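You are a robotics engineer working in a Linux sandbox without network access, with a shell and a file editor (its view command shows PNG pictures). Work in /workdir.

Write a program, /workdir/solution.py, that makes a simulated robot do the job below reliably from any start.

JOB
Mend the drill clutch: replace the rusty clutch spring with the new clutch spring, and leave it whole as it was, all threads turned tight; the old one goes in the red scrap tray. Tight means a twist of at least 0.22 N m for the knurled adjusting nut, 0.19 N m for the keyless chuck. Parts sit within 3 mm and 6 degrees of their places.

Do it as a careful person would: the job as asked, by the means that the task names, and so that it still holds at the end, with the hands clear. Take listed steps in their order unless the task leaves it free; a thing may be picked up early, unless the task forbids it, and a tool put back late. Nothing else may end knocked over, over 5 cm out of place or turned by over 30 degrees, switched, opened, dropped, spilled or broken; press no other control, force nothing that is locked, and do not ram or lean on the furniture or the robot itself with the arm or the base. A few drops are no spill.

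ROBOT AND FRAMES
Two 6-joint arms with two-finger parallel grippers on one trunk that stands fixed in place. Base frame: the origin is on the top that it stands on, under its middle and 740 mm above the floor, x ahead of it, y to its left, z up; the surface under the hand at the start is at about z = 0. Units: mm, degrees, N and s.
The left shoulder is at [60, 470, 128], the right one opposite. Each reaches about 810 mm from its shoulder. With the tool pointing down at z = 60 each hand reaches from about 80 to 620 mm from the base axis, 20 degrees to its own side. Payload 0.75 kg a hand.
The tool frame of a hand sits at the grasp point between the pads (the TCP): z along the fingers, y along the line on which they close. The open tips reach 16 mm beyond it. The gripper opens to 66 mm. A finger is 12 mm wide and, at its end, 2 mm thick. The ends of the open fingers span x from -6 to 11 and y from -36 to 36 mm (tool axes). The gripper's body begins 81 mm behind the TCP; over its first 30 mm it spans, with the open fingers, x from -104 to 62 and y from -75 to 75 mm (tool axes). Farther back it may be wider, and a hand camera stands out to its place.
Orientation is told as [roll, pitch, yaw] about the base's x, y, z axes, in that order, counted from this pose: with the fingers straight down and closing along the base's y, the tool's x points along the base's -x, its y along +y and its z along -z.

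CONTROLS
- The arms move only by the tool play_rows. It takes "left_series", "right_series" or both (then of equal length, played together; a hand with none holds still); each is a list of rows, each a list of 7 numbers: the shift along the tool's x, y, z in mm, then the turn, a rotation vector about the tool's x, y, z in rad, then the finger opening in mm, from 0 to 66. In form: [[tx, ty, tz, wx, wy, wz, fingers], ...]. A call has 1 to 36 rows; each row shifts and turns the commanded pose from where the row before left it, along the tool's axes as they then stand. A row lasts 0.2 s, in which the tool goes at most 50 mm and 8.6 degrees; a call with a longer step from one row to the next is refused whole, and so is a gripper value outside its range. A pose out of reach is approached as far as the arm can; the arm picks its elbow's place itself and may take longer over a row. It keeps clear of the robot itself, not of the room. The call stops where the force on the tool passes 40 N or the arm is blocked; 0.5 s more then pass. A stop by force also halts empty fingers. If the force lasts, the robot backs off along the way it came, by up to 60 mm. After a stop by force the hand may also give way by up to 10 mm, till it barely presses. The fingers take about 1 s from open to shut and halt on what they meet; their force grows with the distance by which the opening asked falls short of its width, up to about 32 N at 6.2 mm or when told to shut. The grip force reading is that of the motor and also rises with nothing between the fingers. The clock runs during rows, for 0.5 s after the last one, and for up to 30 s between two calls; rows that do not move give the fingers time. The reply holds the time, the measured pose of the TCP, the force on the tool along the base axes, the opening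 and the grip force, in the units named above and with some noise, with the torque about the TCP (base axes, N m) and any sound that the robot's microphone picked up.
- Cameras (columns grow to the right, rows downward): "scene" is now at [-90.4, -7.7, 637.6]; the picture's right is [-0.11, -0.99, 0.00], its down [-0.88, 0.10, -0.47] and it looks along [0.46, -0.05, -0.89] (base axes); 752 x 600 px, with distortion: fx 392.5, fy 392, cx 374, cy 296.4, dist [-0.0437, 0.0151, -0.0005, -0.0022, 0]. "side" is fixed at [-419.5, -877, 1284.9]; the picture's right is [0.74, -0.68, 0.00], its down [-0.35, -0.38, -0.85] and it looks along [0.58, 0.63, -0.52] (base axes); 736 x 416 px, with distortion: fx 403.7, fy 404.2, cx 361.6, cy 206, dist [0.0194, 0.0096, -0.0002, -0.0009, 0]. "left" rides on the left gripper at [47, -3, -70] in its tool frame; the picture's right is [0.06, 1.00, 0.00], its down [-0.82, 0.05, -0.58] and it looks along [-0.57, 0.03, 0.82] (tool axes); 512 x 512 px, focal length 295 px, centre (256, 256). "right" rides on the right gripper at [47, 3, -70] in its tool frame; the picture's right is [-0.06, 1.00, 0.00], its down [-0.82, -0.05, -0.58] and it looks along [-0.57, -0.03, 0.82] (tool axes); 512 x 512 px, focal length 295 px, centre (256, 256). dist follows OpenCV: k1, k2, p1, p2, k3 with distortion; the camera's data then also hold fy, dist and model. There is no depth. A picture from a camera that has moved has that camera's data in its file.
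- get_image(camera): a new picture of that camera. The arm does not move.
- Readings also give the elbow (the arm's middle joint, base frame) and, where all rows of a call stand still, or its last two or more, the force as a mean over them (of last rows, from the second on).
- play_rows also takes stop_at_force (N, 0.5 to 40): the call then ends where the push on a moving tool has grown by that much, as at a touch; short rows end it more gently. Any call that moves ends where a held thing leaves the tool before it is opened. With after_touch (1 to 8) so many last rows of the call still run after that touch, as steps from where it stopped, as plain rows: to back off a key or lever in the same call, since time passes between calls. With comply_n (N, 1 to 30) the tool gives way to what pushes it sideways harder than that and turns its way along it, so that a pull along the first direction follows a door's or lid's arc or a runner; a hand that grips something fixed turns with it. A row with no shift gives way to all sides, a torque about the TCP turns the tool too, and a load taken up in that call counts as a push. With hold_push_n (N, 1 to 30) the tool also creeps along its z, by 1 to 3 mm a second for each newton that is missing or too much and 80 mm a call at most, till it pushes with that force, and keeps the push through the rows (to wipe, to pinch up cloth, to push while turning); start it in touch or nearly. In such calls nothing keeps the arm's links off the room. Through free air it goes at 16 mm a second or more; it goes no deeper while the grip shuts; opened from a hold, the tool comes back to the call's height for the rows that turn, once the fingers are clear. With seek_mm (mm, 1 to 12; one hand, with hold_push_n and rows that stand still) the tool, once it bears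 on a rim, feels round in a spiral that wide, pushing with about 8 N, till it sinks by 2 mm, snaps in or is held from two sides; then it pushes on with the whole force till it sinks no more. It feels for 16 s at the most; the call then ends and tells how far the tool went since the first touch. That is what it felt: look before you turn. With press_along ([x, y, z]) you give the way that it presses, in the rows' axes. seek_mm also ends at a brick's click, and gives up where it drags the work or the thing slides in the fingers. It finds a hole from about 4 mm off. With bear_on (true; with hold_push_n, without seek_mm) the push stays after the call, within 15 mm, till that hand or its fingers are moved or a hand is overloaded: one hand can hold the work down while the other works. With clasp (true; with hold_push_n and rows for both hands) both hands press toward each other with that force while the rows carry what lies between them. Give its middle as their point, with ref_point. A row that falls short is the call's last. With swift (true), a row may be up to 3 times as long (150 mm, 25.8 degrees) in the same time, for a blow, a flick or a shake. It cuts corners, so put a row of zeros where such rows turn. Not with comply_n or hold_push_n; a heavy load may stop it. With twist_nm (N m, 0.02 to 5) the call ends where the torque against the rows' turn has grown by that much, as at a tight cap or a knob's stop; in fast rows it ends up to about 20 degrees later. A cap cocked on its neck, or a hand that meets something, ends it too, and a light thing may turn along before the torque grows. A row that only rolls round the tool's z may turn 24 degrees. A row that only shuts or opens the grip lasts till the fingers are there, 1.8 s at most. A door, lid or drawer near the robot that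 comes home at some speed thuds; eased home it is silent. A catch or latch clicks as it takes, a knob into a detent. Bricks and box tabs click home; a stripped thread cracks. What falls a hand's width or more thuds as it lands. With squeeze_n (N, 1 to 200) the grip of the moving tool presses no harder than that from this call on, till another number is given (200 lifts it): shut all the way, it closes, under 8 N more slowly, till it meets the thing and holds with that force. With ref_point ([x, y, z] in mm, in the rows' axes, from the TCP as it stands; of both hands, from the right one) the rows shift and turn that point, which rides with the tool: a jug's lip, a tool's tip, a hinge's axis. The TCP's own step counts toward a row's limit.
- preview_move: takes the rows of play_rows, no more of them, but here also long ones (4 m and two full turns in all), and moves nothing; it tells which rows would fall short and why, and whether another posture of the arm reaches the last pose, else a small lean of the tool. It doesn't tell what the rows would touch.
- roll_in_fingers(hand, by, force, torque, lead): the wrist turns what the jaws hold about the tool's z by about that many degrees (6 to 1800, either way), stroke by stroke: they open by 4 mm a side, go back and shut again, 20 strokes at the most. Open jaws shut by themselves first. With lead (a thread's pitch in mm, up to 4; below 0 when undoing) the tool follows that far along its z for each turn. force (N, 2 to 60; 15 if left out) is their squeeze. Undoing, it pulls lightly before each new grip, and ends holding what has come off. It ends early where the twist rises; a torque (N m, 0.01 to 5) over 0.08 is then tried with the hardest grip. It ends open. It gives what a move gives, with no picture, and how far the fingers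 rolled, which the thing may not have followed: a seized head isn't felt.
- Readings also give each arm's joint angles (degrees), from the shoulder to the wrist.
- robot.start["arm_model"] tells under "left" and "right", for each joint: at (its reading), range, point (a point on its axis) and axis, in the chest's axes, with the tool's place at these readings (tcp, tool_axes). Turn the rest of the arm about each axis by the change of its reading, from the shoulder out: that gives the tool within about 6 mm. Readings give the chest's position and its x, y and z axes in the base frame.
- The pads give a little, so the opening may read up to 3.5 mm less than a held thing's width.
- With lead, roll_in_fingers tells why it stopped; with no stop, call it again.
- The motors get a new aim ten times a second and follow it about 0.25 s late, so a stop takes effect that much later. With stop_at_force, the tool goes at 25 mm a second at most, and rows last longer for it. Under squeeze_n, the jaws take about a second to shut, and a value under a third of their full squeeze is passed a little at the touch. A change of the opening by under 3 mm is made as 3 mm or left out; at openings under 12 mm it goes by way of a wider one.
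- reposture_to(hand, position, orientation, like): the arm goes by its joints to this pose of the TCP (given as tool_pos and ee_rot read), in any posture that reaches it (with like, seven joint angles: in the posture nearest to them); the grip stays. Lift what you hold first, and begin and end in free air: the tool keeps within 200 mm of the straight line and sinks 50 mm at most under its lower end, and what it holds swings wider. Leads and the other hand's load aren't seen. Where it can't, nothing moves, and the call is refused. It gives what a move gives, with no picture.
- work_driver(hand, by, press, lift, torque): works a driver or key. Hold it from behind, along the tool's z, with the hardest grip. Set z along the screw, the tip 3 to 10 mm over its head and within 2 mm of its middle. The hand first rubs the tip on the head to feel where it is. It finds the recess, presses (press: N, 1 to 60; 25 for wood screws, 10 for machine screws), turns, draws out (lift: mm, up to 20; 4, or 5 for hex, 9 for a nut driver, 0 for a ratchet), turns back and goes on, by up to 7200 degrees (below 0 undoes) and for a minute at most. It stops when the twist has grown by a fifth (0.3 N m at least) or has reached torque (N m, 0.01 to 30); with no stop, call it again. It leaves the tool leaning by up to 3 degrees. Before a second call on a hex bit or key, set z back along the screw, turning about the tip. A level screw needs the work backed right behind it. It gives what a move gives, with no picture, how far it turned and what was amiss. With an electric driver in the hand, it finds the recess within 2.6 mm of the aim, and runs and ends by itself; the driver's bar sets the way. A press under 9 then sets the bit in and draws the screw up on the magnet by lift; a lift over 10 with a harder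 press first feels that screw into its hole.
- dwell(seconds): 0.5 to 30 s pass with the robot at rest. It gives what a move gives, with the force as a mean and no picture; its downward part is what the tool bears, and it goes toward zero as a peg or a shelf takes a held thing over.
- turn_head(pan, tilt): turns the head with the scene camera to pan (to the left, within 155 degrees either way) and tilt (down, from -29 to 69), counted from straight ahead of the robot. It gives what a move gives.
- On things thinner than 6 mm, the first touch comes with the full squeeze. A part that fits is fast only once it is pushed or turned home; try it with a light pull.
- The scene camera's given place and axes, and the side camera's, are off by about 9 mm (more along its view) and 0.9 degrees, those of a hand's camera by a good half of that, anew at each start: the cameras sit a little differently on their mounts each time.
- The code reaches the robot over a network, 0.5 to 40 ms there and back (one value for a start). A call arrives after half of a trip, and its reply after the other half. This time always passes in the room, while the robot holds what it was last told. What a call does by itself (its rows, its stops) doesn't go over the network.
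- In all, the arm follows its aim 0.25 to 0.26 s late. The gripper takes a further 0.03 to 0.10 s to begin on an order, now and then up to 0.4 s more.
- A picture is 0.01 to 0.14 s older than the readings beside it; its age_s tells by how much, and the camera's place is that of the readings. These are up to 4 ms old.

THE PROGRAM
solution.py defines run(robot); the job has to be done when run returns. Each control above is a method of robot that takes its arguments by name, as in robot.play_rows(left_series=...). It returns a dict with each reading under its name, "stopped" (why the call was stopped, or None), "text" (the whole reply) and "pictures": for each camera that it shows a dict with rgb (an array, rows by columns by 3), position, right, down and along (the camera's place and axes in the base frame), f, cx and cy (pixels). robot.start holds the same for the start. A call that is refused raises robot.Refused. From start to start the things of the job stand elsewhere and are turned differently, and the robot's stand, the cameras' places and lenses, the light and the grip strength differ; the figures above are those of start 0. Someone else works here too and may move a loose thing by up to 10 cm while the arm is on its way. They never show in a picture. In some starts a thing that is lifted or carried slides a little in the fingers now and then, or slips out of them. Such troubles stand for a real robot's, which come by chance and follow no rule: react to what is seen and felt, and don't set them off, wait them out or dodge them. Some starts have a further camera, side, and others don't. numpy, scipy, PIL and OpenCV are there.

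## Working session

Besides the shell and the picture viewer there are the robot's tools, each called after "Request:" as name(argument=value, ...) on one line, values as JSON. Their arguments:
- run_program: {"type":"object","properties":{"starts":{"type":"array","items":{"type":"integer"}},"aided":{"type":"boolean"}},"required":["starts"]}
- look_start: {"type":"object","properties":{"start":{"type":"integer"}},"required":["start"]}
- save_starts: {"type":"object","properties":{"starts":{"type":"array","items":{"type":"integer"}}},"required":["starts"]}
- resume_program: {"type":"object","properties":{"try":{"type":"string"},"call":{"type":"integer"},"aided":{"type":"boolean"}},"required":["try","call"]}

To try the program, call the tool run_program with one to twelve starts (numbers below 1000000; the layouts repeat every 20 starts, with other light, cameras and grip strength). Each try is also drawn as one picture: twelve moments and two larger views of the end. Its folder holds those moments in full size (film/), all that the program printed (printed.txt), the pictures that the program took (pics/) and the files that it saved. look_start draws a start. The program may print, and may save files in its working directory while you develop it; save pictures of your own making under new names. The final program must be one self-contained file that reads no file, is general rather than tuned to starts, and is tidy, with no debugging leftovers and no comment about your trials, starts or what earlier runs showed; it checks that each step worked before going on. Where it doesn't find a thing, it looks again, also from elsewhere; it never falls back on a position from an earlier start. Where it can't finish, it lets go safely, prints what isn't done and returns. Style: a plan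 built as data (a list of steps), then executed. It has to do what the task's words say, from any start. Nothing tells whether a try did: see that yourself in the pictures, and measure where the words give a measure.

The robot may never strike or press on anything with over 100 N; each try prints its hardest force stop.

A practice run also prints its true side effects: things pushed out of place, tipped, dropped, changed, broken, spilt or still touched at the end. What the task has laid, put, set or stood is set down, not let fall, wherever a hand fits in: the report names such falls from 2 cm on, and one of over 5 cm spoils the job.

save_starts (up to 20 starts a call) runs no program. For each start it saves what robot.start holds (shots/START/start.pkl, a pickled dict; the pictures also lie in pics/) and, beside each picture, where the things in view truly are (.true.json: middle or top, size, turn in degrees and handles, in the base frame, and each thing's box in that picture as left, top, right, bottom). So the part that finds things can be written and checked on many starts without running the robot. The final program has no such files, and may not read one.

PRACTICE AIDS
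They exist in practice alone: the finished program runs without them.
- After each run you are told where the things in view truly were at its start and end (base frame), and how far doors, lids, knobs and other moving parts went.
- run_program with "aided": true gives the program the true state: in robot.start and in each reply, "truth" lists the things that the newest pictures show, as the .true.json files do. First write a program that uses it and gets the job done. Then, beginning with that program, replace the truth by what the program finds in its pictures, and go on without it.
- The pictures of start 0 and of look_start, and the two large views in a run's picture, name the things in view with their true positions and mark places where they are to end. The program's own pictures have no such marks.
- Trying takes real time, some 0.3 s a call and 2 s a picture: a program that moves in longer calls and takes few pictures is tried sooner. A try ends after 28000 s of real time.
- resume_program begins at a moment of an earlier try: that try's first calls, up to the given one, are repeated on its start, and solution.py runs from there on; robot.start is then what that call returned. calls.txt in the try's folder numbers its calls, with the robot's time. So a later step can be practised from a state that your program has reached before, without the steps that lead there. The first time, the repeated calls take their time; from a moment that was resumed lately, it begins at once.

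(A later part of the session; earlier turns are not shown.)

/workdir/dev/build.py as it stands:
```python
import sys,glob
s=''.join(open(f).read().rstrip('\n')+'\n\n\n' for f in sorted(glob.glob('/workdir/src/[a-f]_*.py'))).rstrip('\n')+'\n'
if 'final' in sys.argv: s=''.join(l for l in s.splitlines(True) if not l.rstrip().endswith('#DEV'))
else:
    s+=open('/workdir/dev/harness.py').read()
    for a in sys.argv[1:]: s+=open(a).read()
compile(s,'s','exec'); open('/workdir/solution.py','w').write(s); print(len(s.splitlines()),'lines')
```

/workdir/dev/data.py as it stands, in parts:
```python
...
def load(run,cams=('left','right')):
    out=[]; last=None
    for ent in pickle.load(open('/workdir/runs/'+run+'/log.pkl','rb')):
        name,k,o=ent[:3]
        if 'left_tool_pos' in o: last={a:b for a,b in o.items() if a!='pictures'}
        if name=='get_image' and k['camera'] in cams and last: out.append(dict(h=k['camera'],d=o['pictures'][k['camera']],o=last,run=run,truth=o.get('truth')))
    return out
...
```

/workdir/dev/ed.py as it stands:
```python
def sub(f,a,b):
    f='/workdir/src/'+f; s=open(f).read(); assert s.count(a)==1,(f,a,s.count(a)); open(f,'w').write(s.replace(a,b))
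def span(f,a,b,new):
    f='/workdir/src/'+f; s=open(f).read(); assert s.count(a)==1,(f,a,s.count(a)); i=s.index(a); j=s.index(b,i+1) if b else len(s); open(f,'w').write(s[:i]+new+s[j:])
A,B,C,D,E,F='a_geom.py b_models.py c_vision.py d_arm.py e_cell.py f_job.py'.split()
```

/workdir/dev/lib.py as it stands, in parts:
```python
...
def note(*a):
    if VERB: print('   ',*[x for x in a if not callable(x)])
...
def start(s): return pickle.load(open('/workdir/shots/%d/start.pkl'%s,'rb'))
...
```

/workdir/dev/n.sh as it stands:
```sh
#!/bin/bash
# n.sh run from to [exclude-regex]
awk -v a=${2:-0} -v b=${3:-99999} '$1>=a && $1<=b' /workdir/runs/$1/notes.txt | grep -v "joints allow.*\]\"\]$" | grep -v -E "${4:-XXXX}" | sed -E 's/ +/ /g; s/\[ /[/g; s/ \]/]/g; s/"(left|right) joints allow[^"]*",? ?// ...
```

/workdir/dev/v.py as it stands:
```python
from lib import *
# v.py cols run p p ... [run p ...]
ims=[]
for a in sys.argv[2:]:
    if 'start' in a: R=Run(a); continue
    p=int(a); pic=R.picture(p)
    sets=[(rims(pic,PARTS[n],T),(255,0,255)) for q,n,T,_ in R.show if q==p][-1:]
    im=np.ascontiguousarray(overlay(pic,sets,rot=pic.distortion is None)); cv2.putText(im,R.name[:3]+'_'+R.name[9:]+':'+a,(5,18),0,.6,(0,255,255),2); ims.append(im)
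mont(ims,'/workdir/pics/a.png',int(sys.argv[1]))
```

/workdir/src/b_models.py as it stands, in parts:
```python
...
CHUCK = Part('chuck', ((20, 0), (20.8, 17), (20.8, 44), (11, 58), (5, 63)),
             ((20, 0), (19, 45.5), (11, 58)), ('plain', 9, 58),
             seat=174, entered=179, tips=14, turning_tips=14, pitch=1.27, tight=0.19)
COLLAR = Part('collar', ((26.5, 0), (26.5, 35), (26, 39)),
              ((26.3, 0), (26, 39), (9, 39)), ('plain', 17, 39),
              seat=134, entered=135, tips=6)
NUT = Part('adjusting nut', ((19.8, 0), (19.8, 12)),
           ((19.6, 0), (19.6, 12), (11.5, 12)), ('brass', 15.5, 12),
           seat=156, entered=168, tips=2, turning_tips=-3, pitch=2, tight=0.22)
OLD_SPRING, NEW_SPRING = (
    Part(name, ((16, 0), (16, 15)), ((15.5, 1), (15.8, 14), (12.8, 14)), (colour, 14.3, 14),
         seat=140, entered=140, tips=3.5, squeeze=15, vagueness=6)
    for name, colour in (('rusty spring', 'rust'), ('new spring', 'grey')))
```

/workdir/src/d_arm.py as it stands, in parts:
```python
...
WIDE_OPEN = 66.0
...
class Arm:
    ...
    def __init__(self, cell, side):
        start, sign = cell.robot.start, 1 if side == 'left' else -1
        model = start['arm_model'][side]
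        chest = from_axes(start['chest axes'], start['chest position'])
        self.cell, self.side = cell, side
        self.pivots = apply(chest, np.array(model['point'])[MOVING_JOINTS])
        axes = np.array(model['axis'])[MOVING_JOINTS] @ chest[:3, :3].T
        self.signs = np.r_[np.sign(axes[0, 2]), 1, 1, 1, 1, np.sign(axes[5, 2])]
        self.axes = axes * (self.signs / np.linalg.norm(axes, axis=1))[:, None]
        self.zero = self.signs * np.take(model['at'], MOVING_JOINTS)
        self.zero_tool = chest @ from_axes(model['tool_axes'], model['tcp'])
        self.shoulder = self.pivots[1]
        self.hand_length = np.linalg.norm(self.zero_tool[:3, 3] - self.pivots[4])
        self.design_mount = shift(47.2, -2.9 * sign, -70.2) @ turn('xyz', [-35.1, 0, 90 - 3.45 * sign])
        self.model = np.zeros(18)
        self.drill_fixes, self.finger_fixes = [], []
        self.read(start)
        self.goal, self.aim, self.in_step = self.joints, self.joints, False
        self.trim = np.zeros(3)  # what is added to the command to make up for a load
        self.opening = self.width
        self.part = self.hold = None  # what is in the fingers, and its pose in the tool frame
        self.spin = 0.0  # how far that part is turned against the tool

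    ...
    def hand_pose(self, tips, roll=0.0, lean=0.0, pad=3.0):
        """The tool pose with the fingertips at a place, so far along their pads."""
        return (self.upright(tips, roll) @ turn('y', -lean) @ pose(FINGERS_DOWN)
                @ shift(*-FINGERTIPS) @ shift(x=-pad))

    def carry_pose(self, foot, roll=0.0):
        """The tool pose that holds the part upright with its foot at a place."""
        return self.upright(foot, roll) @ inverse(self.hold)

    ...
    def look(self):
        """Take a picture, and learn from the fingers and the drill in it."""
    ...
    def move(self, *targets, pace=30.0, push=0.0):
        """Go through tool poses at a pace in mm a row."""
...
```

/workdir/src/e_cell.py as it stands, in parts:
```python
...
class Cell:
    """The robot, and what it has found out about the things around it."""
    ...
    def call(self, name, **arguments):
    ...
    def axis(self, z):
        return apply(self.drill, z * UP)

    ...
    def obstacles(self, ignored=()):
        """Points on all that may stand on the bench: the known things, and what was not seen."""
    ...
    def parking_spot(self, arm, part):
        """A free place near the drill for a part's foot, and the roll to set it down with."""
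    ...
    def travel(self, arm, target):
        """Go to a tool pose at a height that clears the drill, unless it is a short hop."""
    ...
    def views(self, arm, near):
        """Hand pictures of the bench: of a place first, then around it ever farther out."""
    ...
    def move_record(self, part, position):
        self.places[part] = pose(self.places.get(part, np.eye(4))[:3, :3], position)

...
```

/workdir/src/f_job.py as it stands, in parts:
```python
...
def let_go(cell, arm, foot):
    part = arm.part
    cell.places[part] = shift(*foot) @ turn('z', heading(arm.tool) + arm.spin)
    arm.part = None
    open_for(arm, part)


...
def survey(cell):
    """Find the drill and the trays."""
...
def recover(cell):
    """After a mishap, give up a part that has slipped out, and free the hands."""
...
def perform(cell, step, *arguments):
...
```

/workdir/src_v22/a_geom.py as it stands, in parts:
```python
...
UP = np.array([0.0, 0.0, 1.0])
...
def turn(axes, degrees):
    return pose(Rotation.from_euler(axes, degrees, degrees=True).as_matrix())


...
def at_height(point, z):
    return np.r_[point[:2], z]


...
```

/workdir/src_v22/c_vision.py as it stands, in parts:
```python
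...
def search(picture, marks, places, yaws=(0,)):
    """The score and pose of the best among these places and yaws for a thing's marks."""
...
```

```bash
cd /workdir; W=190 dev/n.sh 024_start13 328 346 "finger fix|drill " | head -50; python3 - <<'E'
import pickle
d=pickle.load(open('/workdir/runs/024_start13/log.pkl','rb'))
for i in range(218,223):
    n,k,o=d[1][i]
    print(i+1,n,{a:(b if 'series' not in a else len(b)) for a,b in k.items()},o.get('clock'),o.get('right_width'),o.get('right_grip_force'),o.get('right_force'),o.get('right_tool_pos'))
E
```

```text
 328.2 c214 p43 settle right [309. -391.1 22.] miss [-0.4 -0.4 0.] [-0. 0.2 -0.2 0.1 0.2 0.] trim [0. 0. 0.]
 328.2 c215 p44 match adjusting nut 0.70 [306.7 -391.8 0.] [306.3 -392. 0.]
 329.3 c216 p44 move right 2 [309.2 -391. 5.1] miss [0.1 -0.1 1.1] [-0.1 0.3 -0. 0.2 -0.1 0.4]
 329.3 c217 p45 match adjusting nut 0.68 [306.3 -392. 0.] [306. -391.7 1.3]
 330.3 c218 p45 settle right [308.6 -391.5 3.] miss [-0.2 -0.9 -0.3] [0. -0.1 0.1 0.2 -0.2 0.3] trim [0. 0. 0.]
 331.9 c219 p45 fingers 0 38.40 [308.9 -390.9 2.9]
 333.2 c220 p45 TRUTH knurled adjusting nut [326.0, -367.0, 31.0] [25.0, 37.0] tilt 0 yaw -10.00
 333.2 c220 p45 move right 4 [305.7 -392.3 26.4] miss [-0.4 -0.4 0.1] [0.1 0.1 -0.1 -0.1 0. -0.2]
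 333.2 c221 p46 hold adjusting nut 0.67 0.67 [3. 0. 17.3] change [0. 0. 0.3] -0.67
 336.1 c222 p46 TEXT ['stopped in row 7 (right hand): the held thing left the tool; the commanded pose is now the measured one']
 336.1 c222 p46 TRUTH knurled adjusting nut [318.0, -349.0, 6.0] [0.0, 12.0] tilt 0 yaw -19.00
 336.1 c222 p46 move right 20 [305.4 -394.3 195.3] miss [44.4 -371.3 -1.7] [0. 0. 0. 0. 0. 0.] stopped in row 7 (right hand): the held thing left the tool; the commanded pose is now the meas
 336.1 c222 p46 MISHAP the right arm was stopped: stopped in row 7 (right hand): the held thing left the tool; the commanded pose is now the measured one
 337.0 c223 p46 fingers 66.00 65.80 [301.2 469.2 309.6]
 338.5 c224 p46 fingers 59.60 59.20 [308.2 -393.2 196.7]
 339.4 c225 p46 fingers 66.00 66.00 [308.2 -393.2 196.7]
 340.1 c226 p46 fingers 66.00 66.00 [308.2 -393.2 196.7]
 342.2 c228 p46 move right 4 [252.3 -414.4 202.9] miss [0.2 0.1 -0.1] [-0.1 0.1 -0.1 0.1 0.2 0.2]
 342.2 c229 p47 spot adjusting nut 1.00 [299.4 -373.3 2.]
 342.2 c229 p47 match adjusting nut 0.78 [299.4 -373.3 0.] [298.8 -373.3 0.]
 342.2 c229 p47 tray scrap tray 0.83 [272.7 -224.2] 0.00
 342.2 c229 p47 tray spares tray 0.30 [23.4 -25.6] -6.00
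 342.2 c229 p47 best grip [298.8 -373.3 2.] 0 0 35.00
 345.2 c230 p47 move right 10 [300.2 -371.4 35.2] miss [-1.3 0.6 -1.8] [-0.3 -0.3 -0.1 0.2 0.1 0.3]
 345.2 c231 p48 match adjusting nut 0.70 [298.8 -373.3 0.] [297.5 -373.6 0.]
219 play_rows {'right_series': 1, 'squeeze_n': 40} 331.9 38.4 30.0 [-0.6, 0.0, 5.6] [330.4, -366.0, 16.6]
220 play_rows {'right_series': 4} 333.2 38.4 29.9 [-0.6, -0.2, -7.8] [329.9, -366.9, 41.9]
221 get_image {'camera': 'right'} None None None None None
222 play_rows {'right_series': 20} 336.1 0.0 21.6 [-1.3, -0.6, -1.0] [328.5, -371.7, 211.3]
223 play_rows {'left_series': 1} 337.0 0.0 21.1 [-2.2, 0.3, 0.5] [328.5, -371.7, 211.3]
```

Request:
run_program(starts=[2,3,4,5,7,9,10,11,12,14,15,16], aided=true)

```text
start 2: the program ran to its end; ended at 565 s after 385 calls; force stops 0; side effects: none; picture: runs/025_start2/film.png
truly, at the start (base frame, mm): clutch spring middle [220.0, 258.0, 12.0], turned -108.0 degrees; clutch collar middle [180.0, 100.0, 154.0], turned -90.0 degrees; keyless chuck middle [180.0, 100.0, 206.0], turned -90.0 degrees; red scrap tray top [190.0, -100.0, 4.0], turned -90.0 degrees; leaflet middle [454.0, 416.0, 133.0], turned -91.0 degrees; spares tray middle [220.0, 258.0, 6.0], turned -108.0 degrees
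truly, at the end (base frame, mm): clutch spring middle [180.0, 101.0, 148.0], turned 171.0 degrees; clutch collar middle [180.0, 100.0, 154.0], turned -91.0 degrees; keyless chuck middle [180.0, 100.0, 206.0], turned 23.0 degrees; rusty clutch spring middle [190.0, -97.0, 12.0], turned -95.0 degrees; red scrap tray top [190.0, -100.0, 4.0], turned -90.0 degrees; leaflet middle [454.0, 416.0, 133.0], turned -91.0 degrees; spares tray middle [220.0, 258.0, 6.0], turned -108.0 degrees
The new spring is in, the drill is whole and tight, and the old spring is scrapped.
clock 565.3 calls 385 pics 66 cpu 29

start 3: the program ran to its end; ended at 365 s after 245 calls; force stops 0; side effects: none; picture: runs/025_start3/film.png
truly, at the start (base frame, mm): clutch spring middle [162.0, 99.0, 12.0], turned -98.0 degrees; clutch collar middle [180.0, -50.0, 154.0], turned -90.0 degrees; keyless chuck middle [180.0, -50.0, 206.0], turned -90.0 degrees; red scrap tray top [190.0, -250.0, 4.0], turned -90.0 degrees; scrap tray middle [190.0, -250.0, 13.0], turned -90.0 degrees; leaflet middle [523.0, 180.0, 133.0], turned -83.0 degrees
truly, at the end (base frame, mm): clutch spring middle [99.0, 90.0, 16.0], turned -130.0 degrees; knurled adjusting nut middle [316.0, -366.0, 6.0], turned -47.0 degrees; clutch collar middle [377.0, -246.0, 20.0], turned -129.0 degrees; keyless chuck middle [21.0, -189.0, 32.0], turned 91.0 degrees; red scrap tray top [190.0, -250.0, 4.0], turned -90.0 degrees; spares tray middle [163.0, 100.0, 6.0], turned -98.0 degrees; scrap tray middle [190.0, -250.0, 13.0], turned -90.0 degrees; leaflet middle [523.0, 180.0, 133.0], turned -83.0 degrees
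Setback: the right arm was stopped: stopped in row 4 (right hand): the held thing left the tool; the commanded pose is now the measured one.
Setback: the right arm was stopped: stopped in row 6 (right hand): the held thing left the tool; the commanded pose is now the measured one.
Setback: the new spring is no longer where it was.
Setback: the new spring is no longer where it was.
Setback: the fingers missed the new spring.
Setback: the new spring is no longer where it was.
Could not put the new spring on: it went wrong again and again.
Not done: put the new spring on; put the nut on; screw the nut tight; put the collar on; press the collar home; put the chuck on; screw the chuck tight; clear the hands.
clock 365.0 calls 245 pics 49 cpu 21

start 4: the program ran to its end; ended at 3 s after 6 calls; force stops 0; side effects: none; picture: runs/025_start4/film.png
truly, at the start (base frame, mm): clutch spring middle [240.0, 191.0, 12.0], turned -65.0 degrees; clutch collar middle [280.0, 0.0, 154.0], turned -90.0 degrees; keyless chuck middle [280.0, 0.0, 206.0], turned -90.0 degrees; red scrap tray top [290.0, -200.0, 4.0], turned -90.0 degrees; leaflet middle [482.0, 367.0, 133.0], turned -91.0 degrees; scrap tray middle [290.0, -200.0, 13.0], turned -90.0 degrees; spares tray middle [240.0, 191.0, 6.0], turned -65.0 degrees
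truly, at the end (base frame, mm): clutch spring middle [240.0, 191.0, 12.0], turned -65.0 degrees; clutch collar middle [280.0, 0.0, 154.0], turned -90.0 degrees; keyless chuck middle [280.0, 0.0, 206.0], turned -90.0 degrees; red scrap tray top [290.0, -200.0, 4.0], turned -90.0 degrees; leaflet middle [482.0, 367.0, 133.0], turned -91.0 degrees; scrap tray middle [290.0, -200.0, 13.0], turned -90.0 degrees; spares tray middle [240.0, 191.0, 6.0], turned -65.0 degrees
Setback: play_rows was refused: 66.1 is not a number from 0 to 66.
Setback: play_rows was refused: 66.1 is not a number from 0 to 66.
Setback: play_rows was refused: 66.1 is not a number from 0 to 66.
Setback: play_rows was refused: 66.1 is not a number from 0 to 66.
Setback: play_rows was refused: 66.1 is not a number from 0 to 66.
Could not unscrew the chuck: it went wrong again and again.
Not done: unscrew the chuck; set the chuck aside; pull the collar off and set it aside; unscrew the adjusting nut; set the nut aside; put the rusty spring in the scrap tray; put the new spring on; put the nut on; screw the nut tight; put the collar on; press the collar home; put the chuck on; screw the chuck tight; clear the hands.
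clock 3.0 calls 1 pics 0 cpu 2

start 5: the program ran to its end; ended at 564 s after 373 calls; force stops 0; side effects: none; picture: runs/025_start5/film.png
truly, at the start (base frame, mm): clutch spring middle [246.0, 335.0, 12.0], turned -105.0 degrees; clutch collar middle [180.0, 100.0, 154.0], turned -90.0 degrees; keyless chuck middle [180.0, 100.0, 206.0], turned -90.0 degrees; red scrap tray top [190.0, -100.0, 4.0], turned -90.0 degrees; leaflet middle [458.0, 399.0, 133.0], turned -95.0 degrees; spares tray middle [246.0, 335.0, 6.0], turned -105.0 degrees
truly, at the end (base frame, mm): clutch spring middle [180.0, 101.0, 148.0], turned -82.0 degrees; clutch collar middle [180.0, 100.0, 154.0], turned -90.0 degrees; keyless chuck middle [180.0, 100.0, 206.0], turned 69.0 degrees; rusty clutch spring middle [188.0, -100.0, 12.0], turned -80.0 degrees; red scrap tray top [190.0, -100.0, 4.0], turned -90.0 degrees; leaflet middle [458.0, 399.0, 133.0], turned -95.0 degrees; spares tray middle [246.0, 335.0, 6.0], turned -105.0 degrees
The new spring is in, the drill is whole and tight, and the old spring is scrapped.
clock 563.7 calls 373 pics 66 cpu 28

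start 7: the program ran to its end; ended at 3 s after 6 calls; force stops 0; side effects: none; picture: runs/025_start7/film.png
truly, at the start (base frame, mm): clutch spring middle [275.0, 213.0, 12.0], turned -60.0 degrees; clutch collar middle [180.0, 50.0, 154.0], turned -90.0 degrees; keyless chuck middle [180.0, 50.0, 206.0], turned -90.0 degrees; red scrap tray top [190.0, -150.0, 4.0], turned -90.0 degrees; spares tray middle [275.0, 213.0, 6.0], turned -60.0 degrees; leaflet middle [511.0, 344.0, 133.0], turned -101.0 degrees
truly, at the end (base frame, mm): clutch spring middle [275.0, 213.0, 12.0], turned -60.0 degrees; clutch collar middle [180.0, 50.0, 154.0], turned -90.0 degrees; keyless chuck middle [180.0, 50.0, 206.0], turned -90.0 degrees; red scrap tray top [190.0, -150.0, 4.0], turned -90.0 degrees; spares tray middle [275.0, 213.0, 6.0], turned -60.0 degrees; leaflet middle [511.0, 344.0, 133.0], turned -101.0 degrees
Setback: play_rows was refused: 66.1 is not a number from 0 to 66.
Setback: play_rows was refused: 66.1 is not a number from 0 to 66.
Setback: play_rows was refused: 66.1 is not a number from 0 to 66.
Setback: play_rows was refused: 66.1 is not a number from 0 to 66.
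Setback: play_rows was refused: 66.1 is not a number from 0 to 66.
Could not unscrew the chuck: it went wrong again and again.
Not done: unscrew the chuck; set the chuck aside; pull the collar off and set it aside; unscrew the adjusting nut; set the nut aside; put the rusty spring in the scrap tray; put the new spring on; put the nut on; screw the nut tight; put the collar on; press the collar home; put the chuck on; screw the chuck tight; clear the hands.
clock 2.9 calls 1 pics 0 cpu 2

start 9: the program ran to its end; ended at 572 s after 392 calls; force stops 0; side effects: none; picture: runs/025_start9/film.png
truly, at the start (base frame, mm): clutch spring middle [151.0, 64.0, 12.0], turned -75.0 degrees; clutch collar middle [180.0, -100.0, 154.0], turned -90.0 degrees; keyless chuck middle [180.0, -100.0, 206.0], turned -90.0 degrees; red scrap tray top [190.0, -300.0, 4.0], turned -90.0 degrees; leaflet middle [412.0, 230.0, 133.0], turned -87.0 degrees; scrap tray middle [190.0, -300.0, 13.0], turned -90.0 degrees
truly, at the end (base frame, mm): clutch spring middle [180.0, -99.0, 148.0], turned -103.0 degrees; clutch collar middle [180.0, -100.0, 154.0], turned -90.0 degrees; keyless chuck middle [180.0, -100.0, 206.0], turned 67.0 degrees; rusty clutch spring middle [188.0, -303.0, 12.0], turned -95.0 degrees; red scrap tray top [190.0, -300.0, 4.0], turned -90.0 degrees; leaflet middle [412.0, 230.0, 133.0], turned -87.0 degrees; scrap tray middle [190.0, -300.0, 13.0], turned -90.0 degrees
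The new spring is in, the drill is whole and tight, and the old spring is scrapped.
clock 571.7 calls 392 pics 66 cpu 27

start 10: the program ran to its end; ended at 628 s after 422 calls; force stops 0; side effects: none; picture: runs/025_start10/film.png
truly, at the start (base frame, mm): clutch spring middle [330.0, 254.0, 12.0], turned -68.0 degrees; clutch collar middle [230.0, 50.0, 154.0], turned -90.0 degrees; keyless chuck middle [230.0, 50.0, 206.0], turned -90.0 degrees; red scrap tray top [240.0, -150.0, 4.0], turned -90.0 degrees; spares tray middle [330.0, 254.0, 6.0], turned -68.0 degrees; leaflet middle [585.0, 335.0, 133.0], turned -79.0 degrees
truly, at the end (base frame, mm): clutch collar middle [230.0, 50.0, 154.0], turned -90.0 degrees; keyless chuck middle [230.0, 50.0, 206.0], turned 67.0 degrees; rusty clutch spring middle [241.0, -149.0, 12.0], turned -86.0 degrees; red scrap tray top [240.0, -150.0, 4.0], turned -90.0 degrees; leaflet middle [585.0, 335.0, 133.0], turned -79.0 degrees; spares tray middle [330.0, 254.0, 6.0], turned -68.0 degrees
Setback: the left arm was stopped: stopped in row 5 (left hand): the held thing left the tool; the commanded pose is now the measured one.
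The new spring is in, the drill is whole and tight, and the old spring is scrapped.
clock 627.5 calls 422 pics 76 cpu 32

start 11: the program ran to its end; ended at 597 s after 402 calls; force stops 0; side effects: none; picture: runs/025_start11/film.png
truly, at the start (base frame, mm): clutch spring middle [202.0, 289.0, 12.0], turned -97.0 degrees; clutch collar middle [180.0, 100.0, 154.0], turned -90.0 degrees; keyless chuck middle [180.0, 100.0, 206.0], turned -90.0 degrees; red scrap tray top [190.0, -100.0, 4.0], turned -90.0 degrees; leaflet middle [459.0, 392.0, 133.0], turned -94.0 degrees; spares tray middle [202.0, 289.0, 6.0], turned -97.0 degrees
truly, at the end (base frame, mm): clutch spring middle [180.0, 101.0, 148.0], turned -150.0 degrees; clutch collar middle [180.0, 100.0, 154.0], turned -85.0 degrees; keyless chuck middle [180.0, 100.0, 206.0], turned 36.0 degrees; rusty clutch spring middle [191.0, -96.0, 12.0], turned -152.0 degrees; red scrap tray top [190.0, -100.0, 4.0], turned -90.0 degrees; leaflet middle [459.0, 392.0, 133.0], turned -94.0 degrees; spares tray middle [202.0, 289.0, 6.0], turned -97.0 degrees
Setback: the scrap tray is no longer where it was.
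The new spring is in, the drill is whole and tight, and the old spring is scrapped.
clock 597.1 calls 402 pics 69 cpu 30

start 12: the program ran to its end; ended at 616 s after 410 calls; force stops 0; side effects: none; picture: runs/025_start12/film.png
truly, at the start (base frame, mm): clutch spring middle [336.0, 266.0, 12.0], turned -58.0 degrees; clutch collar middle [280.0, 50.0, 154.0], turned -90.0 degrees; keyless chuck middle [280.0, 50.0, 206.0], turned -90.0 degrees; red scrap tray top [290.0, -150.0, 4.0], turned -90.0 degrees; spares tray middle [336.0, 266.0, 6.0], turned -58.0 degrees; leaflet middle [603.0, 349.0, 133.0], turned -82.0 degrees
truly, at the end (base frame, mm): clutch spring middle [280.0, 51.0, 148.0], turned -85.0 degrees; clutch collar middle [280.0, 50.0, 154.0], turned -90.0 degrees; keyless chuck middle [280.0, 50.0, 206.0], turned 45.0 degrees; rusty clutch spring middle [289.0, -154.0, 12.0], turned -87.0 degrees; red scrap tray top [290.0, -150.0, 4.0], turned -90.0 degrees; spares tray middle [336.0, 266.0, 6.0], turned -58.0 degrees; leaflet middle [603.0, 349.0, 133.0], turned -82.0 degrees; scrap tray middle [290.0, -150.0, 13.0], turned -90.0 degrees
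The new spring is in, the drill is whole and tight, and the old spring is scrapped.
clock 615.6 calls 410 pics 71 cpu 30

start 14: the program ran to its end; ended at 603 s after 417 calls; force stops 0; side effects: none; picture: runs/025_start14/film.png
truly, at the start (base frame, mm): clutch spring middle [244.0, 178.0, 12.0], turned -75.0 degrees; clutch collar middle [180.0, 0.0, 154.0], turned -90.0 degrees; keyless chuck middle [180.0, 0.0, 206.0], turned -90.0 degrees; red scrap tray top [190.0, -200.0, 4.0], turned -90.0 degrees; scrap tray middle [190.0, -200.0, 13.0], turned -90.0 degrees; spares tray middle [244.0, 178.0, 6.0], turned -75.0 degrees; leaflet middle [566.0, 195.0, 133.0], turned -90.0 degrees
truly, at the end (base frame, mm): clutch collar middle [180.0, 0.0, 154.0], turned -91.0 degrees; keyless chuck middle [180.0, 0.0, 206.0], turned 43.0 degrees; rusty clutch spring middle [191.0, -200.0, 12.0], turned -86.0 degrees; red scrap tray top [190.0, -200.0, 4.0], turned -90.0 degrees; spares tray middle [244.0, 178.0, 6.0], turned -75.0 degrees; scrap tray middle [190.0, -200.0, 13.0], turned -90.0 degrees; leaflet middle [566.0, 195.0, 133.0], turned -90.0 degrees
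Setback: the collar is no longer where it was.
The new spring is in, the drill is whole and tight, and the old spring is scrapped.
clock 603.0 calls 417 pics 73 cpu 29

start 15: the program ran to its end; ended at 3 s after 6 calls; force stops 0; side effects: none; picture: runs/025_start15/film.png
truly, at the start (base frame, mm): clutch spring middle [138.0, 169.0, 12.0], turned -65.0 degrees; clutch collar middle [230.0, 0.0, 154.0], turned -90.0 degrees; keyless chuck middle [230.0, 0.0, 206.0], turned -90.0 degrees; red scrap tray top [240.0, -200.0, 4.0], turned -90.0 degrees; leaflet middle [527.0, 317.0, 133.0], turned -79.0 degrees; scrap tray middle [240.0, -200.0, 13.0], turned -90.0 degrees
truly, at the end (base frame, mm): clutch spring middle [138.0, 169.0, 12.0], turned -65.0 degrees; clutch collar middle [230.0, 0.0, 154.0], turned -90.0 degrees; keyless chuck middle [230.0, 0.0, 206.0], turned -90.0 degrees; red scrap tray top [240.0, -200.0, 4.0], turned -90.0 degrees; leaflet middle [527.0, 317.0, 133.0], turned -79.0 degrees; scrap tray middle [240.0, -200.0, 13.0], turned -90.0 degrees
Setback: play_rows was refused: 66.1 is not a number from 0 to 66.
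Setback: play_rows was refused: 66.1 is not a number from 0 to 66.
Setback: play_rows was refused: 66.1 is not a number from 0 to 66.
Setback: play_rows was refused: 66.1 is not a number from 0 to 66.
Setback: play_rows was refused: 66.1 is not a number from 0 to 66.
Could not unscrew the chuck: it went wrong again and again.
Not done: unscrew the chuck; set the chuck aside; pull the collar off and set it aside; unscrew the adjusting nut; set the nut aside; put the rusty spring in the scrap tray; put the new spring on; put the nut on; screw the nut tight; put the collar on; press the collar home; put the chuck on; screw the chuck tight; clear the hands.
clock 3.1 calls 1 pics 0 cpu 2

start 16: the program ran to its end; ended at 603 s after 400 calls; force stops 0; side effects: none; picture: runs/025_start16/film.png
truly, at the start (base frame, mm): clutch spring middle [244.0, 224.0, 12.0], turned -119.0 degrees; clutch collar middle [230.0, 50.0, 154.0], turned -90.0 degrees; keyless chuck middle [230.0, 50.0, 206.0], turned -90.0 degrees; red scrap tray top [240.0, -150.0, 4.0], turned -90.0 degrees; leaflet middle [503.0, 369.0, 133.0], turned -100.0 degrees; spares tray middle [244.0, 224.0, 6.0], turned -119.0 degrees
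truly, at the end (base frame, mm): clutch spring middle [230.0, 51.0, 148.0], turned -179.0 degrees; clutch collar middle [230.0, 50.0, 154.0], turned -91.0 degrees; keyless chuck middle [230.0, 50.0, 206.0], turned 73.0 degrees; rusty clutch spring middle [242.0, -152.0, 12.0], turned -72.0 degrees; red scrap tray top [240.0, -150.0, 4.0], turned -90.0 degrees; leaflet middle [503.0, 369.0, 133.0], turned -100.0 degrees; spares tray middle [244.0, 224.0, 6.0], turned -119.0 degrees; scrap tray middle [240.0, -150.0, 13.0], turned -90.0 degrees
The new spring is in, the drill is whole and tight, and the old spring is scrapped.
clock 602.7 calls 400 pics 71 cpu 30
```

```bash
cd /workdir; for s in 3 10; do echo == $s; grep -n -B2 -A3 "left the tool" runs/025_start$s/notes.txt | grep -E "TRUTH|TEXT|move|hold" | sed -E 's/ +/ /g' | cut -c1-170; done; echo; for d in runs/024_* runs/025_*; do grep " hold " $d/notes.txt | sed -E 's/\[ */[/g; s/ +/ /g' | python3 -c "
import sys,re
for l in sys.stdin:
    m=re.search(r'change \[(.*)\] (\S+)',l); v=[float(x) for x in m[1].split()]
    if max(map(abs,v))>2.5 or abs(float(m[2]))>5: print('$d'[5:],l.strip())
"; done
```

```text
== 3
190- 219.2 c133 p18 TRUTH knurled adjusting nut [180.0, -51.0, 185.0] [178.0, 191.0] tilt 0 yaw 7.00
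191- 219.2 c133 p18 move right 4 [172.1 -54.3 178.5] miss [ 0. -0.8 -1.5] [ 0.1 -0.1 -0.1 -0.1 -0.1 -0.1]
192: 220.7 c134 p18 TEXT ['stopped in row 4 (right hand): the held thing left the tool; the commanded pose is now the measured one']
193- 220.7 c134 p18 TRUTH knurled adjusting nut [183.0, -50.0, 174.0] [168.0, 180.0] tilt 0 yaw 1.00
194: 220.7 c134 p18 move right 4 [173.3 -54. 195.8] miss [ 1.1 -0.5 0.8] [0. 0. 0. 0. 0. 0.] stopped in row 4 (right hand): the held thing left the tool; the commanded po
303- 302.4 c200 p35 hold new spring 0.58 0.58 [ 4.2 -0.1 19.7] change [-1. -0.1 -1.7] 1.45
304: 305.4 c201 p35 TEXT ['stopped in row 6 (right hand): the held thing left the tool; the commanded pose is now the measured one']
305- 305.4 c201 p35 TRUTH clutch spring [95.0, 105.0, 16.0] [-2.0, 34.0] tilt 90 yaw -98.00
306: 305.4 c201 p35 move right 12 [154.2 93.4 182.3] miss [-17.9 146.8 -14.7] [0. 0. 0. 0. 0. 0.] stopped in row 6 (right hand): the held thing left the tool; the command
== 10
342- 333.7 c215 p46 hold adjusting nut 0.64 0.64 [ 2.4 -0. 17.7] change [ 0.5 -0. -0.1] -0.72
343: 336.2 c216 p46 TEXT ['stopped in row 5 (left hand): the held thing left the tool; the commanded pose is now the measured one']
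344- 336.2 c216 p46 TRUTH knurled adjusting nut [284.0, 383.0, 6.0] [0.0, 12.0] tilt 0 yaw 16.00
345: 336.2 c216 p46 move left 19 [269.6 391.3 147.1] miss [ 55.6 334.3 -49.9] [0. 0. 0. 0. 0. 0.] stopped in row 5 (left hand): the held thing left the tool; the commande

024_start13 91.4 c56 p8 hold chuck 0.60 0.59 [3.5 0. 28.9] change [-0.7 0. 3.4] -0.00
025_start10 227.9 c131 p20 hold adjusting nut 0.66 0.66 [2.5 -0. 23.5] change [1. -0. -3.6] -2.59
025_start10 303.1 c188 p38 hold new spring 0.60 0.58 [3.1 -0. 20.8] change [-0.8 -0. -3.3] 0.84
025_start10 307.3 c190 p39 hold new spring 0.55 0.57 [2.5 0.2 23.5] change [0.6 0.2 -2.7] -1.76
025_start11 120.5 c73 p14 hold collar 0.38 0.64 [2.7 -0. 32.7] change [0.6 -0. -9.2] -1.30
025_start11 247.8 c148 p24 hold rusty spring 0.52 0.52 [2.1 -0. 22.5] change [1.2 -0. -2.6] -1.17
025_start14 299.5 c190 p38 hold new spring 0.61 0.62 [1. 0.3 20.4] change [1.4 0.3 -2.7] -0.04
025_start14 303.3 c192 p39 hold new spring 0.58 0.61 [-1.6 0.1 22.6] change [2.6 0.1 -2.3] -5.98
025_start14 304.7 c194 p40 hold new spring 0.56 0.60 [1.7 0.4 19.5] change [-2.9 0.4 3.5] 2.66
025_start16 311.1 c191 p40 hold new spring 0.52 0.52 [0.2 -0.7 23.5] change [0.5 -0.7 -2.8] -1.33
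025_start5 286.9 c179 p35 hold new spring 0.56 0.57 [-0.2 -0.2 22.5] change [3. -0.2 -2.4] -4.62
025_start9 286.5 c177 p34 hold new spring 0.55 0.56 [4.1 0.4 29.8] change [0.8 0.4 -5.8] 0.67
025_start9 288.4 c180 p35 hold new spring 0.59 0.53 [1.7 0. 33.1] change [2.6 0. -3.3] -2.73
```

```bash
cd /workdir/dev; python3 - <<'E'
from ed import *
sub(D,"        self.opening = self.width\n","        self.opening = WIDE_OPEN\n")
E
python3 v.py 3 025_start3 36 37 38 40 022_start13 15 16; W=150 ./n.sh 025_start3 305 330 "finger fix|drill |settle|fingers|tray" | head -24
```

```text
 305.4 c201 p35 TEXT ['stopped in row 6 (right hand): the held thing left the tool; the commanded pose is now the measured one']
 305.4 c201 p35 TRUTH clutch spring [95.0, 105.0, 16.0] [-2.0, 34.0] tilt 90 yaw -98.00
 305.4 c201 p35 move right 12 [154.2 93.4 182.3] miss [-17.9 146.8 -14.7] [0. 0. 0. 0. 0. 0.] stopped in row 6 (right hand): the held thing left the t
 305.4 c201 p35 MISHAP the right arm was stopped: stopped in row 6 (right hand): the held thing left the tool; the commanded pose is now the measured 
 310.9 c206 p35 move right 6 [144.6 36.9 203.5] miss [0.2 -0.4 0.5] [0.1 0. 0.1 -0.1 -0.1 -0.1]
 310.9 c207 p36 spot new spring 0.72 [79.2 102.4 2.]
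 310.9 c207 p36 match new spring 0.27 [79.2 102.4 0.] [80.8 105.6 0.]
 310.9 c207 p36 spot new spring 0.62 [95.2 107.4 2.]
 313.1 c208 p36 move right 7 [132. -32.8 290.5] miss [0.1 -1.2 0.5] [0. 0.3 -0.3 0. 0. -0.]
 313.1 c209 p37 spot new spring 0.76 [81.2 104.4 2.]
 313.1 c209 p37 match new spring 0.30 [81.2 104.4 0.] [81.2 106.7 0.]
 313.1 c209 p37 best grip [81.2 106.7 3.5] -45 0 18.86
 318.4 c210 p37 move right 20 [85. 107.5 38.] miss [1.7 -1.2 -2.] [0.2 0.2 -0.7 0. 0.3 -0.3]
 318.4 c211 p38 match new spring 0.32 [81.2 106.7 0.] [91.9 101.8 0.]
 322.8 c216 p39 match new spring 0.30 [91.9 101.8 0.] [95.8 101.5 0.]
 323.8 c218 p40 match new spring 0.27 [95.8 101.5 0.] [93.2 101.3 0.]
 323.8 c218 p40 MISHAP the new spring is no longer where it was
 329.1 c221 p40 move right 15 [91.9 43.6 203.5] miss [0.1 -1. 0.5] [-0.1 0.2 -0.2 0.2 -0.1 0.2]
 329.1 c222 p41 spot new spring 0.70 [79.8 103.5 2.]
 329.1 c222 p41 match new spring 0.23 [79.8 103.5 0.] [81. 107.2 -0.]
 329.1 c222 p41 spot new spring 0.69 [94.8 100.5 2.]
 329.1 c222 p41 match new spring 0.34 [94.8 100.5 0.] [96.7 103.7 -0.]
 329.1 c222 p41 best grip [96.7 103.7 3.5] -60 0 27.42
```

View /workdir/pics/a.png

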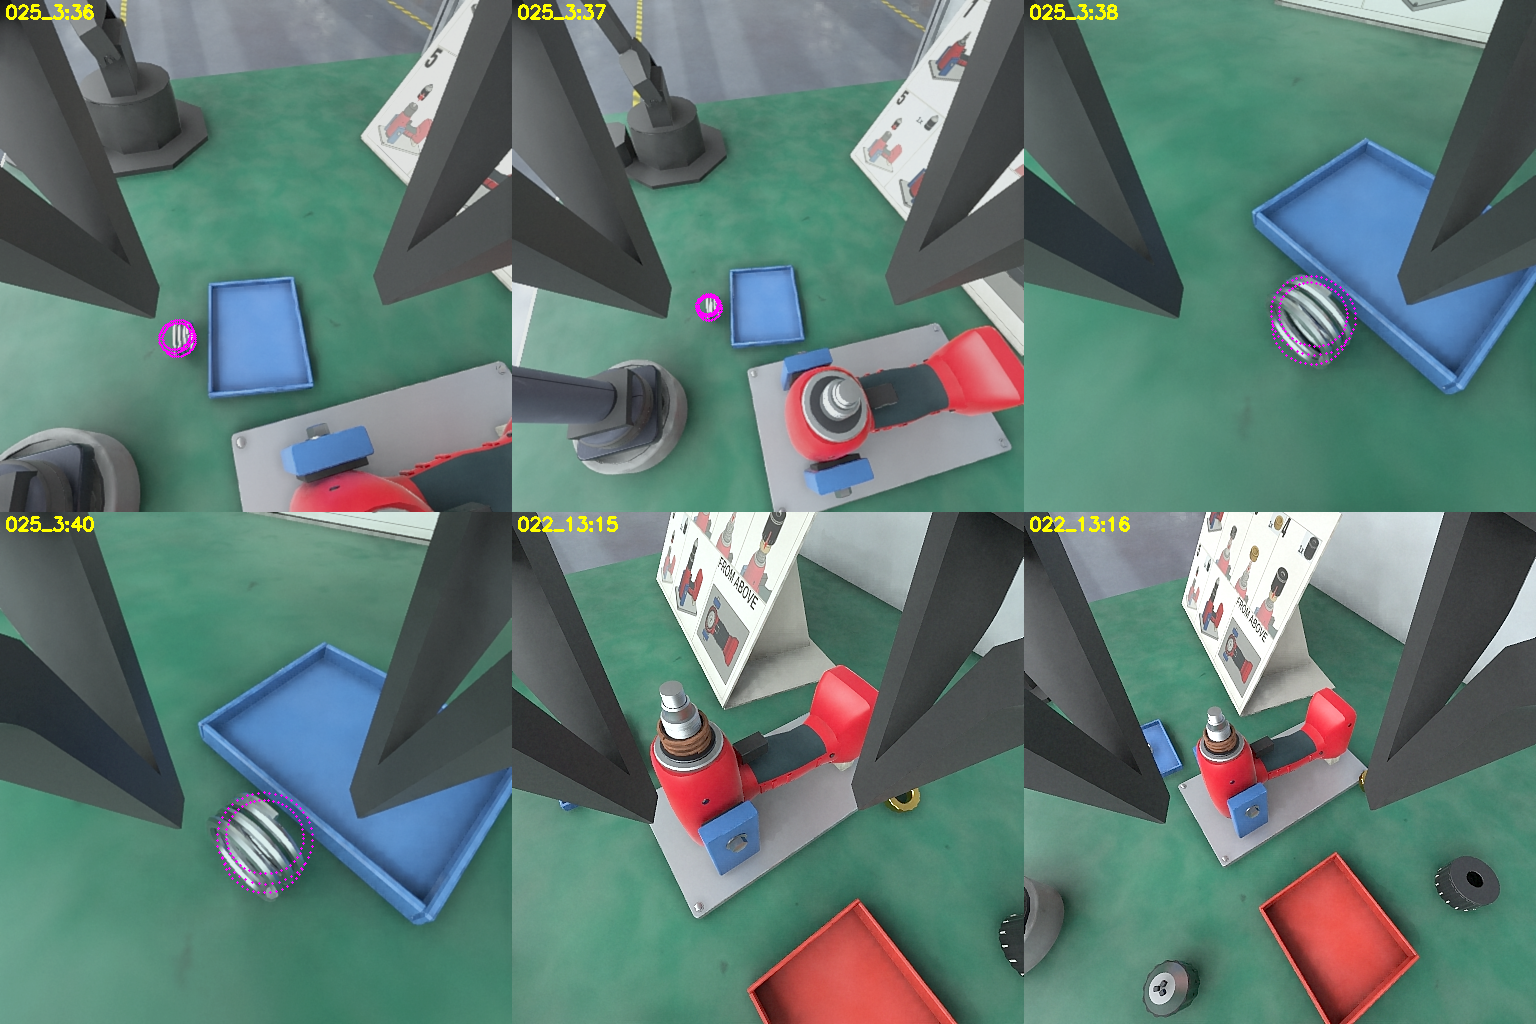

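```bash
cd /workdir; python3 - <<'E'
import pickle
d=pickle.load(open('/workdir/runs/025_start3/log.pkl','rb'))
print([t for t in d[1][206][2]['truth'] if 'spring' in t['name']])
E
cat > dev/x2.py <<'E'

def _run(robot):
    cell=Cell(robot); survey(cell); rng=np.random.default_rng(int(abs(cell.axis(0)[0]*1000)))
    for part in CHUCK,COLLAR,NUT,OLD_SPRING,NEW_SPRING:
        try:
            if part.pitch: perform(cell,unscrew,part)
            arm=perform(cell,fetch,part)
            spot,roll=cell.parking_spot(arm,part)
            T=arm.carry_pose(spot+rng.uniform(90,190)*UP,rng.uniform(-90,90))
            cell.travel(arm,T); arm.move(T@turn('y',rng.choice([-1,1])*rng.uniform(15,35)))
            let_go(cell,arm,spot); cell.call('dwell',seconds=3)
            note('DROP',part.name,spot)
            for k,pic in enumerate(cell.views(arm,spot)):
                if k==1: break
            tr=[t for t in _LOG[-1][2]['truth'] if {'adjusting nut':'nut','rusty spring':'rusty','new spring':'clutch spring'}.get(part.name,part.name) in t['name'] and (part is not NEW_SPRING or 'rusty' not in t['name'])]
            if tr:
                t0={t['name']:t for t in robot.start['truth']}; c=np.array(tr[0]['centre'])-np.array(t0['keyless chuck']['centre'])*[1,1,0]+cell.axis(0)
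                cell.move_record(part,at_height(c,0)); note('AT',part.name,c,tr[0])
                if cell.obstacles([part]).query(at_height(c,100))[0]>100:
                    for z,r in (130,0),(85,rng.uniform(-80,80)):
                        cell.travel(arm,arm.hand_pose(at_height(c,z),r)); arm.look()
        except Failure as e: note('FAIL',e); recover(cell)
E
python3 dev/build.py dev/x2.py
```

```text
[{'name': 'clutch spring', 'centre': [95.0, 105.0, 16.0], 'size': [32.0, 32.0, 16.0], 'yaw': -98.0, 'tilt': 90, 'foot_top_z': [-2.0, 34.0]}]
1589 lines
```

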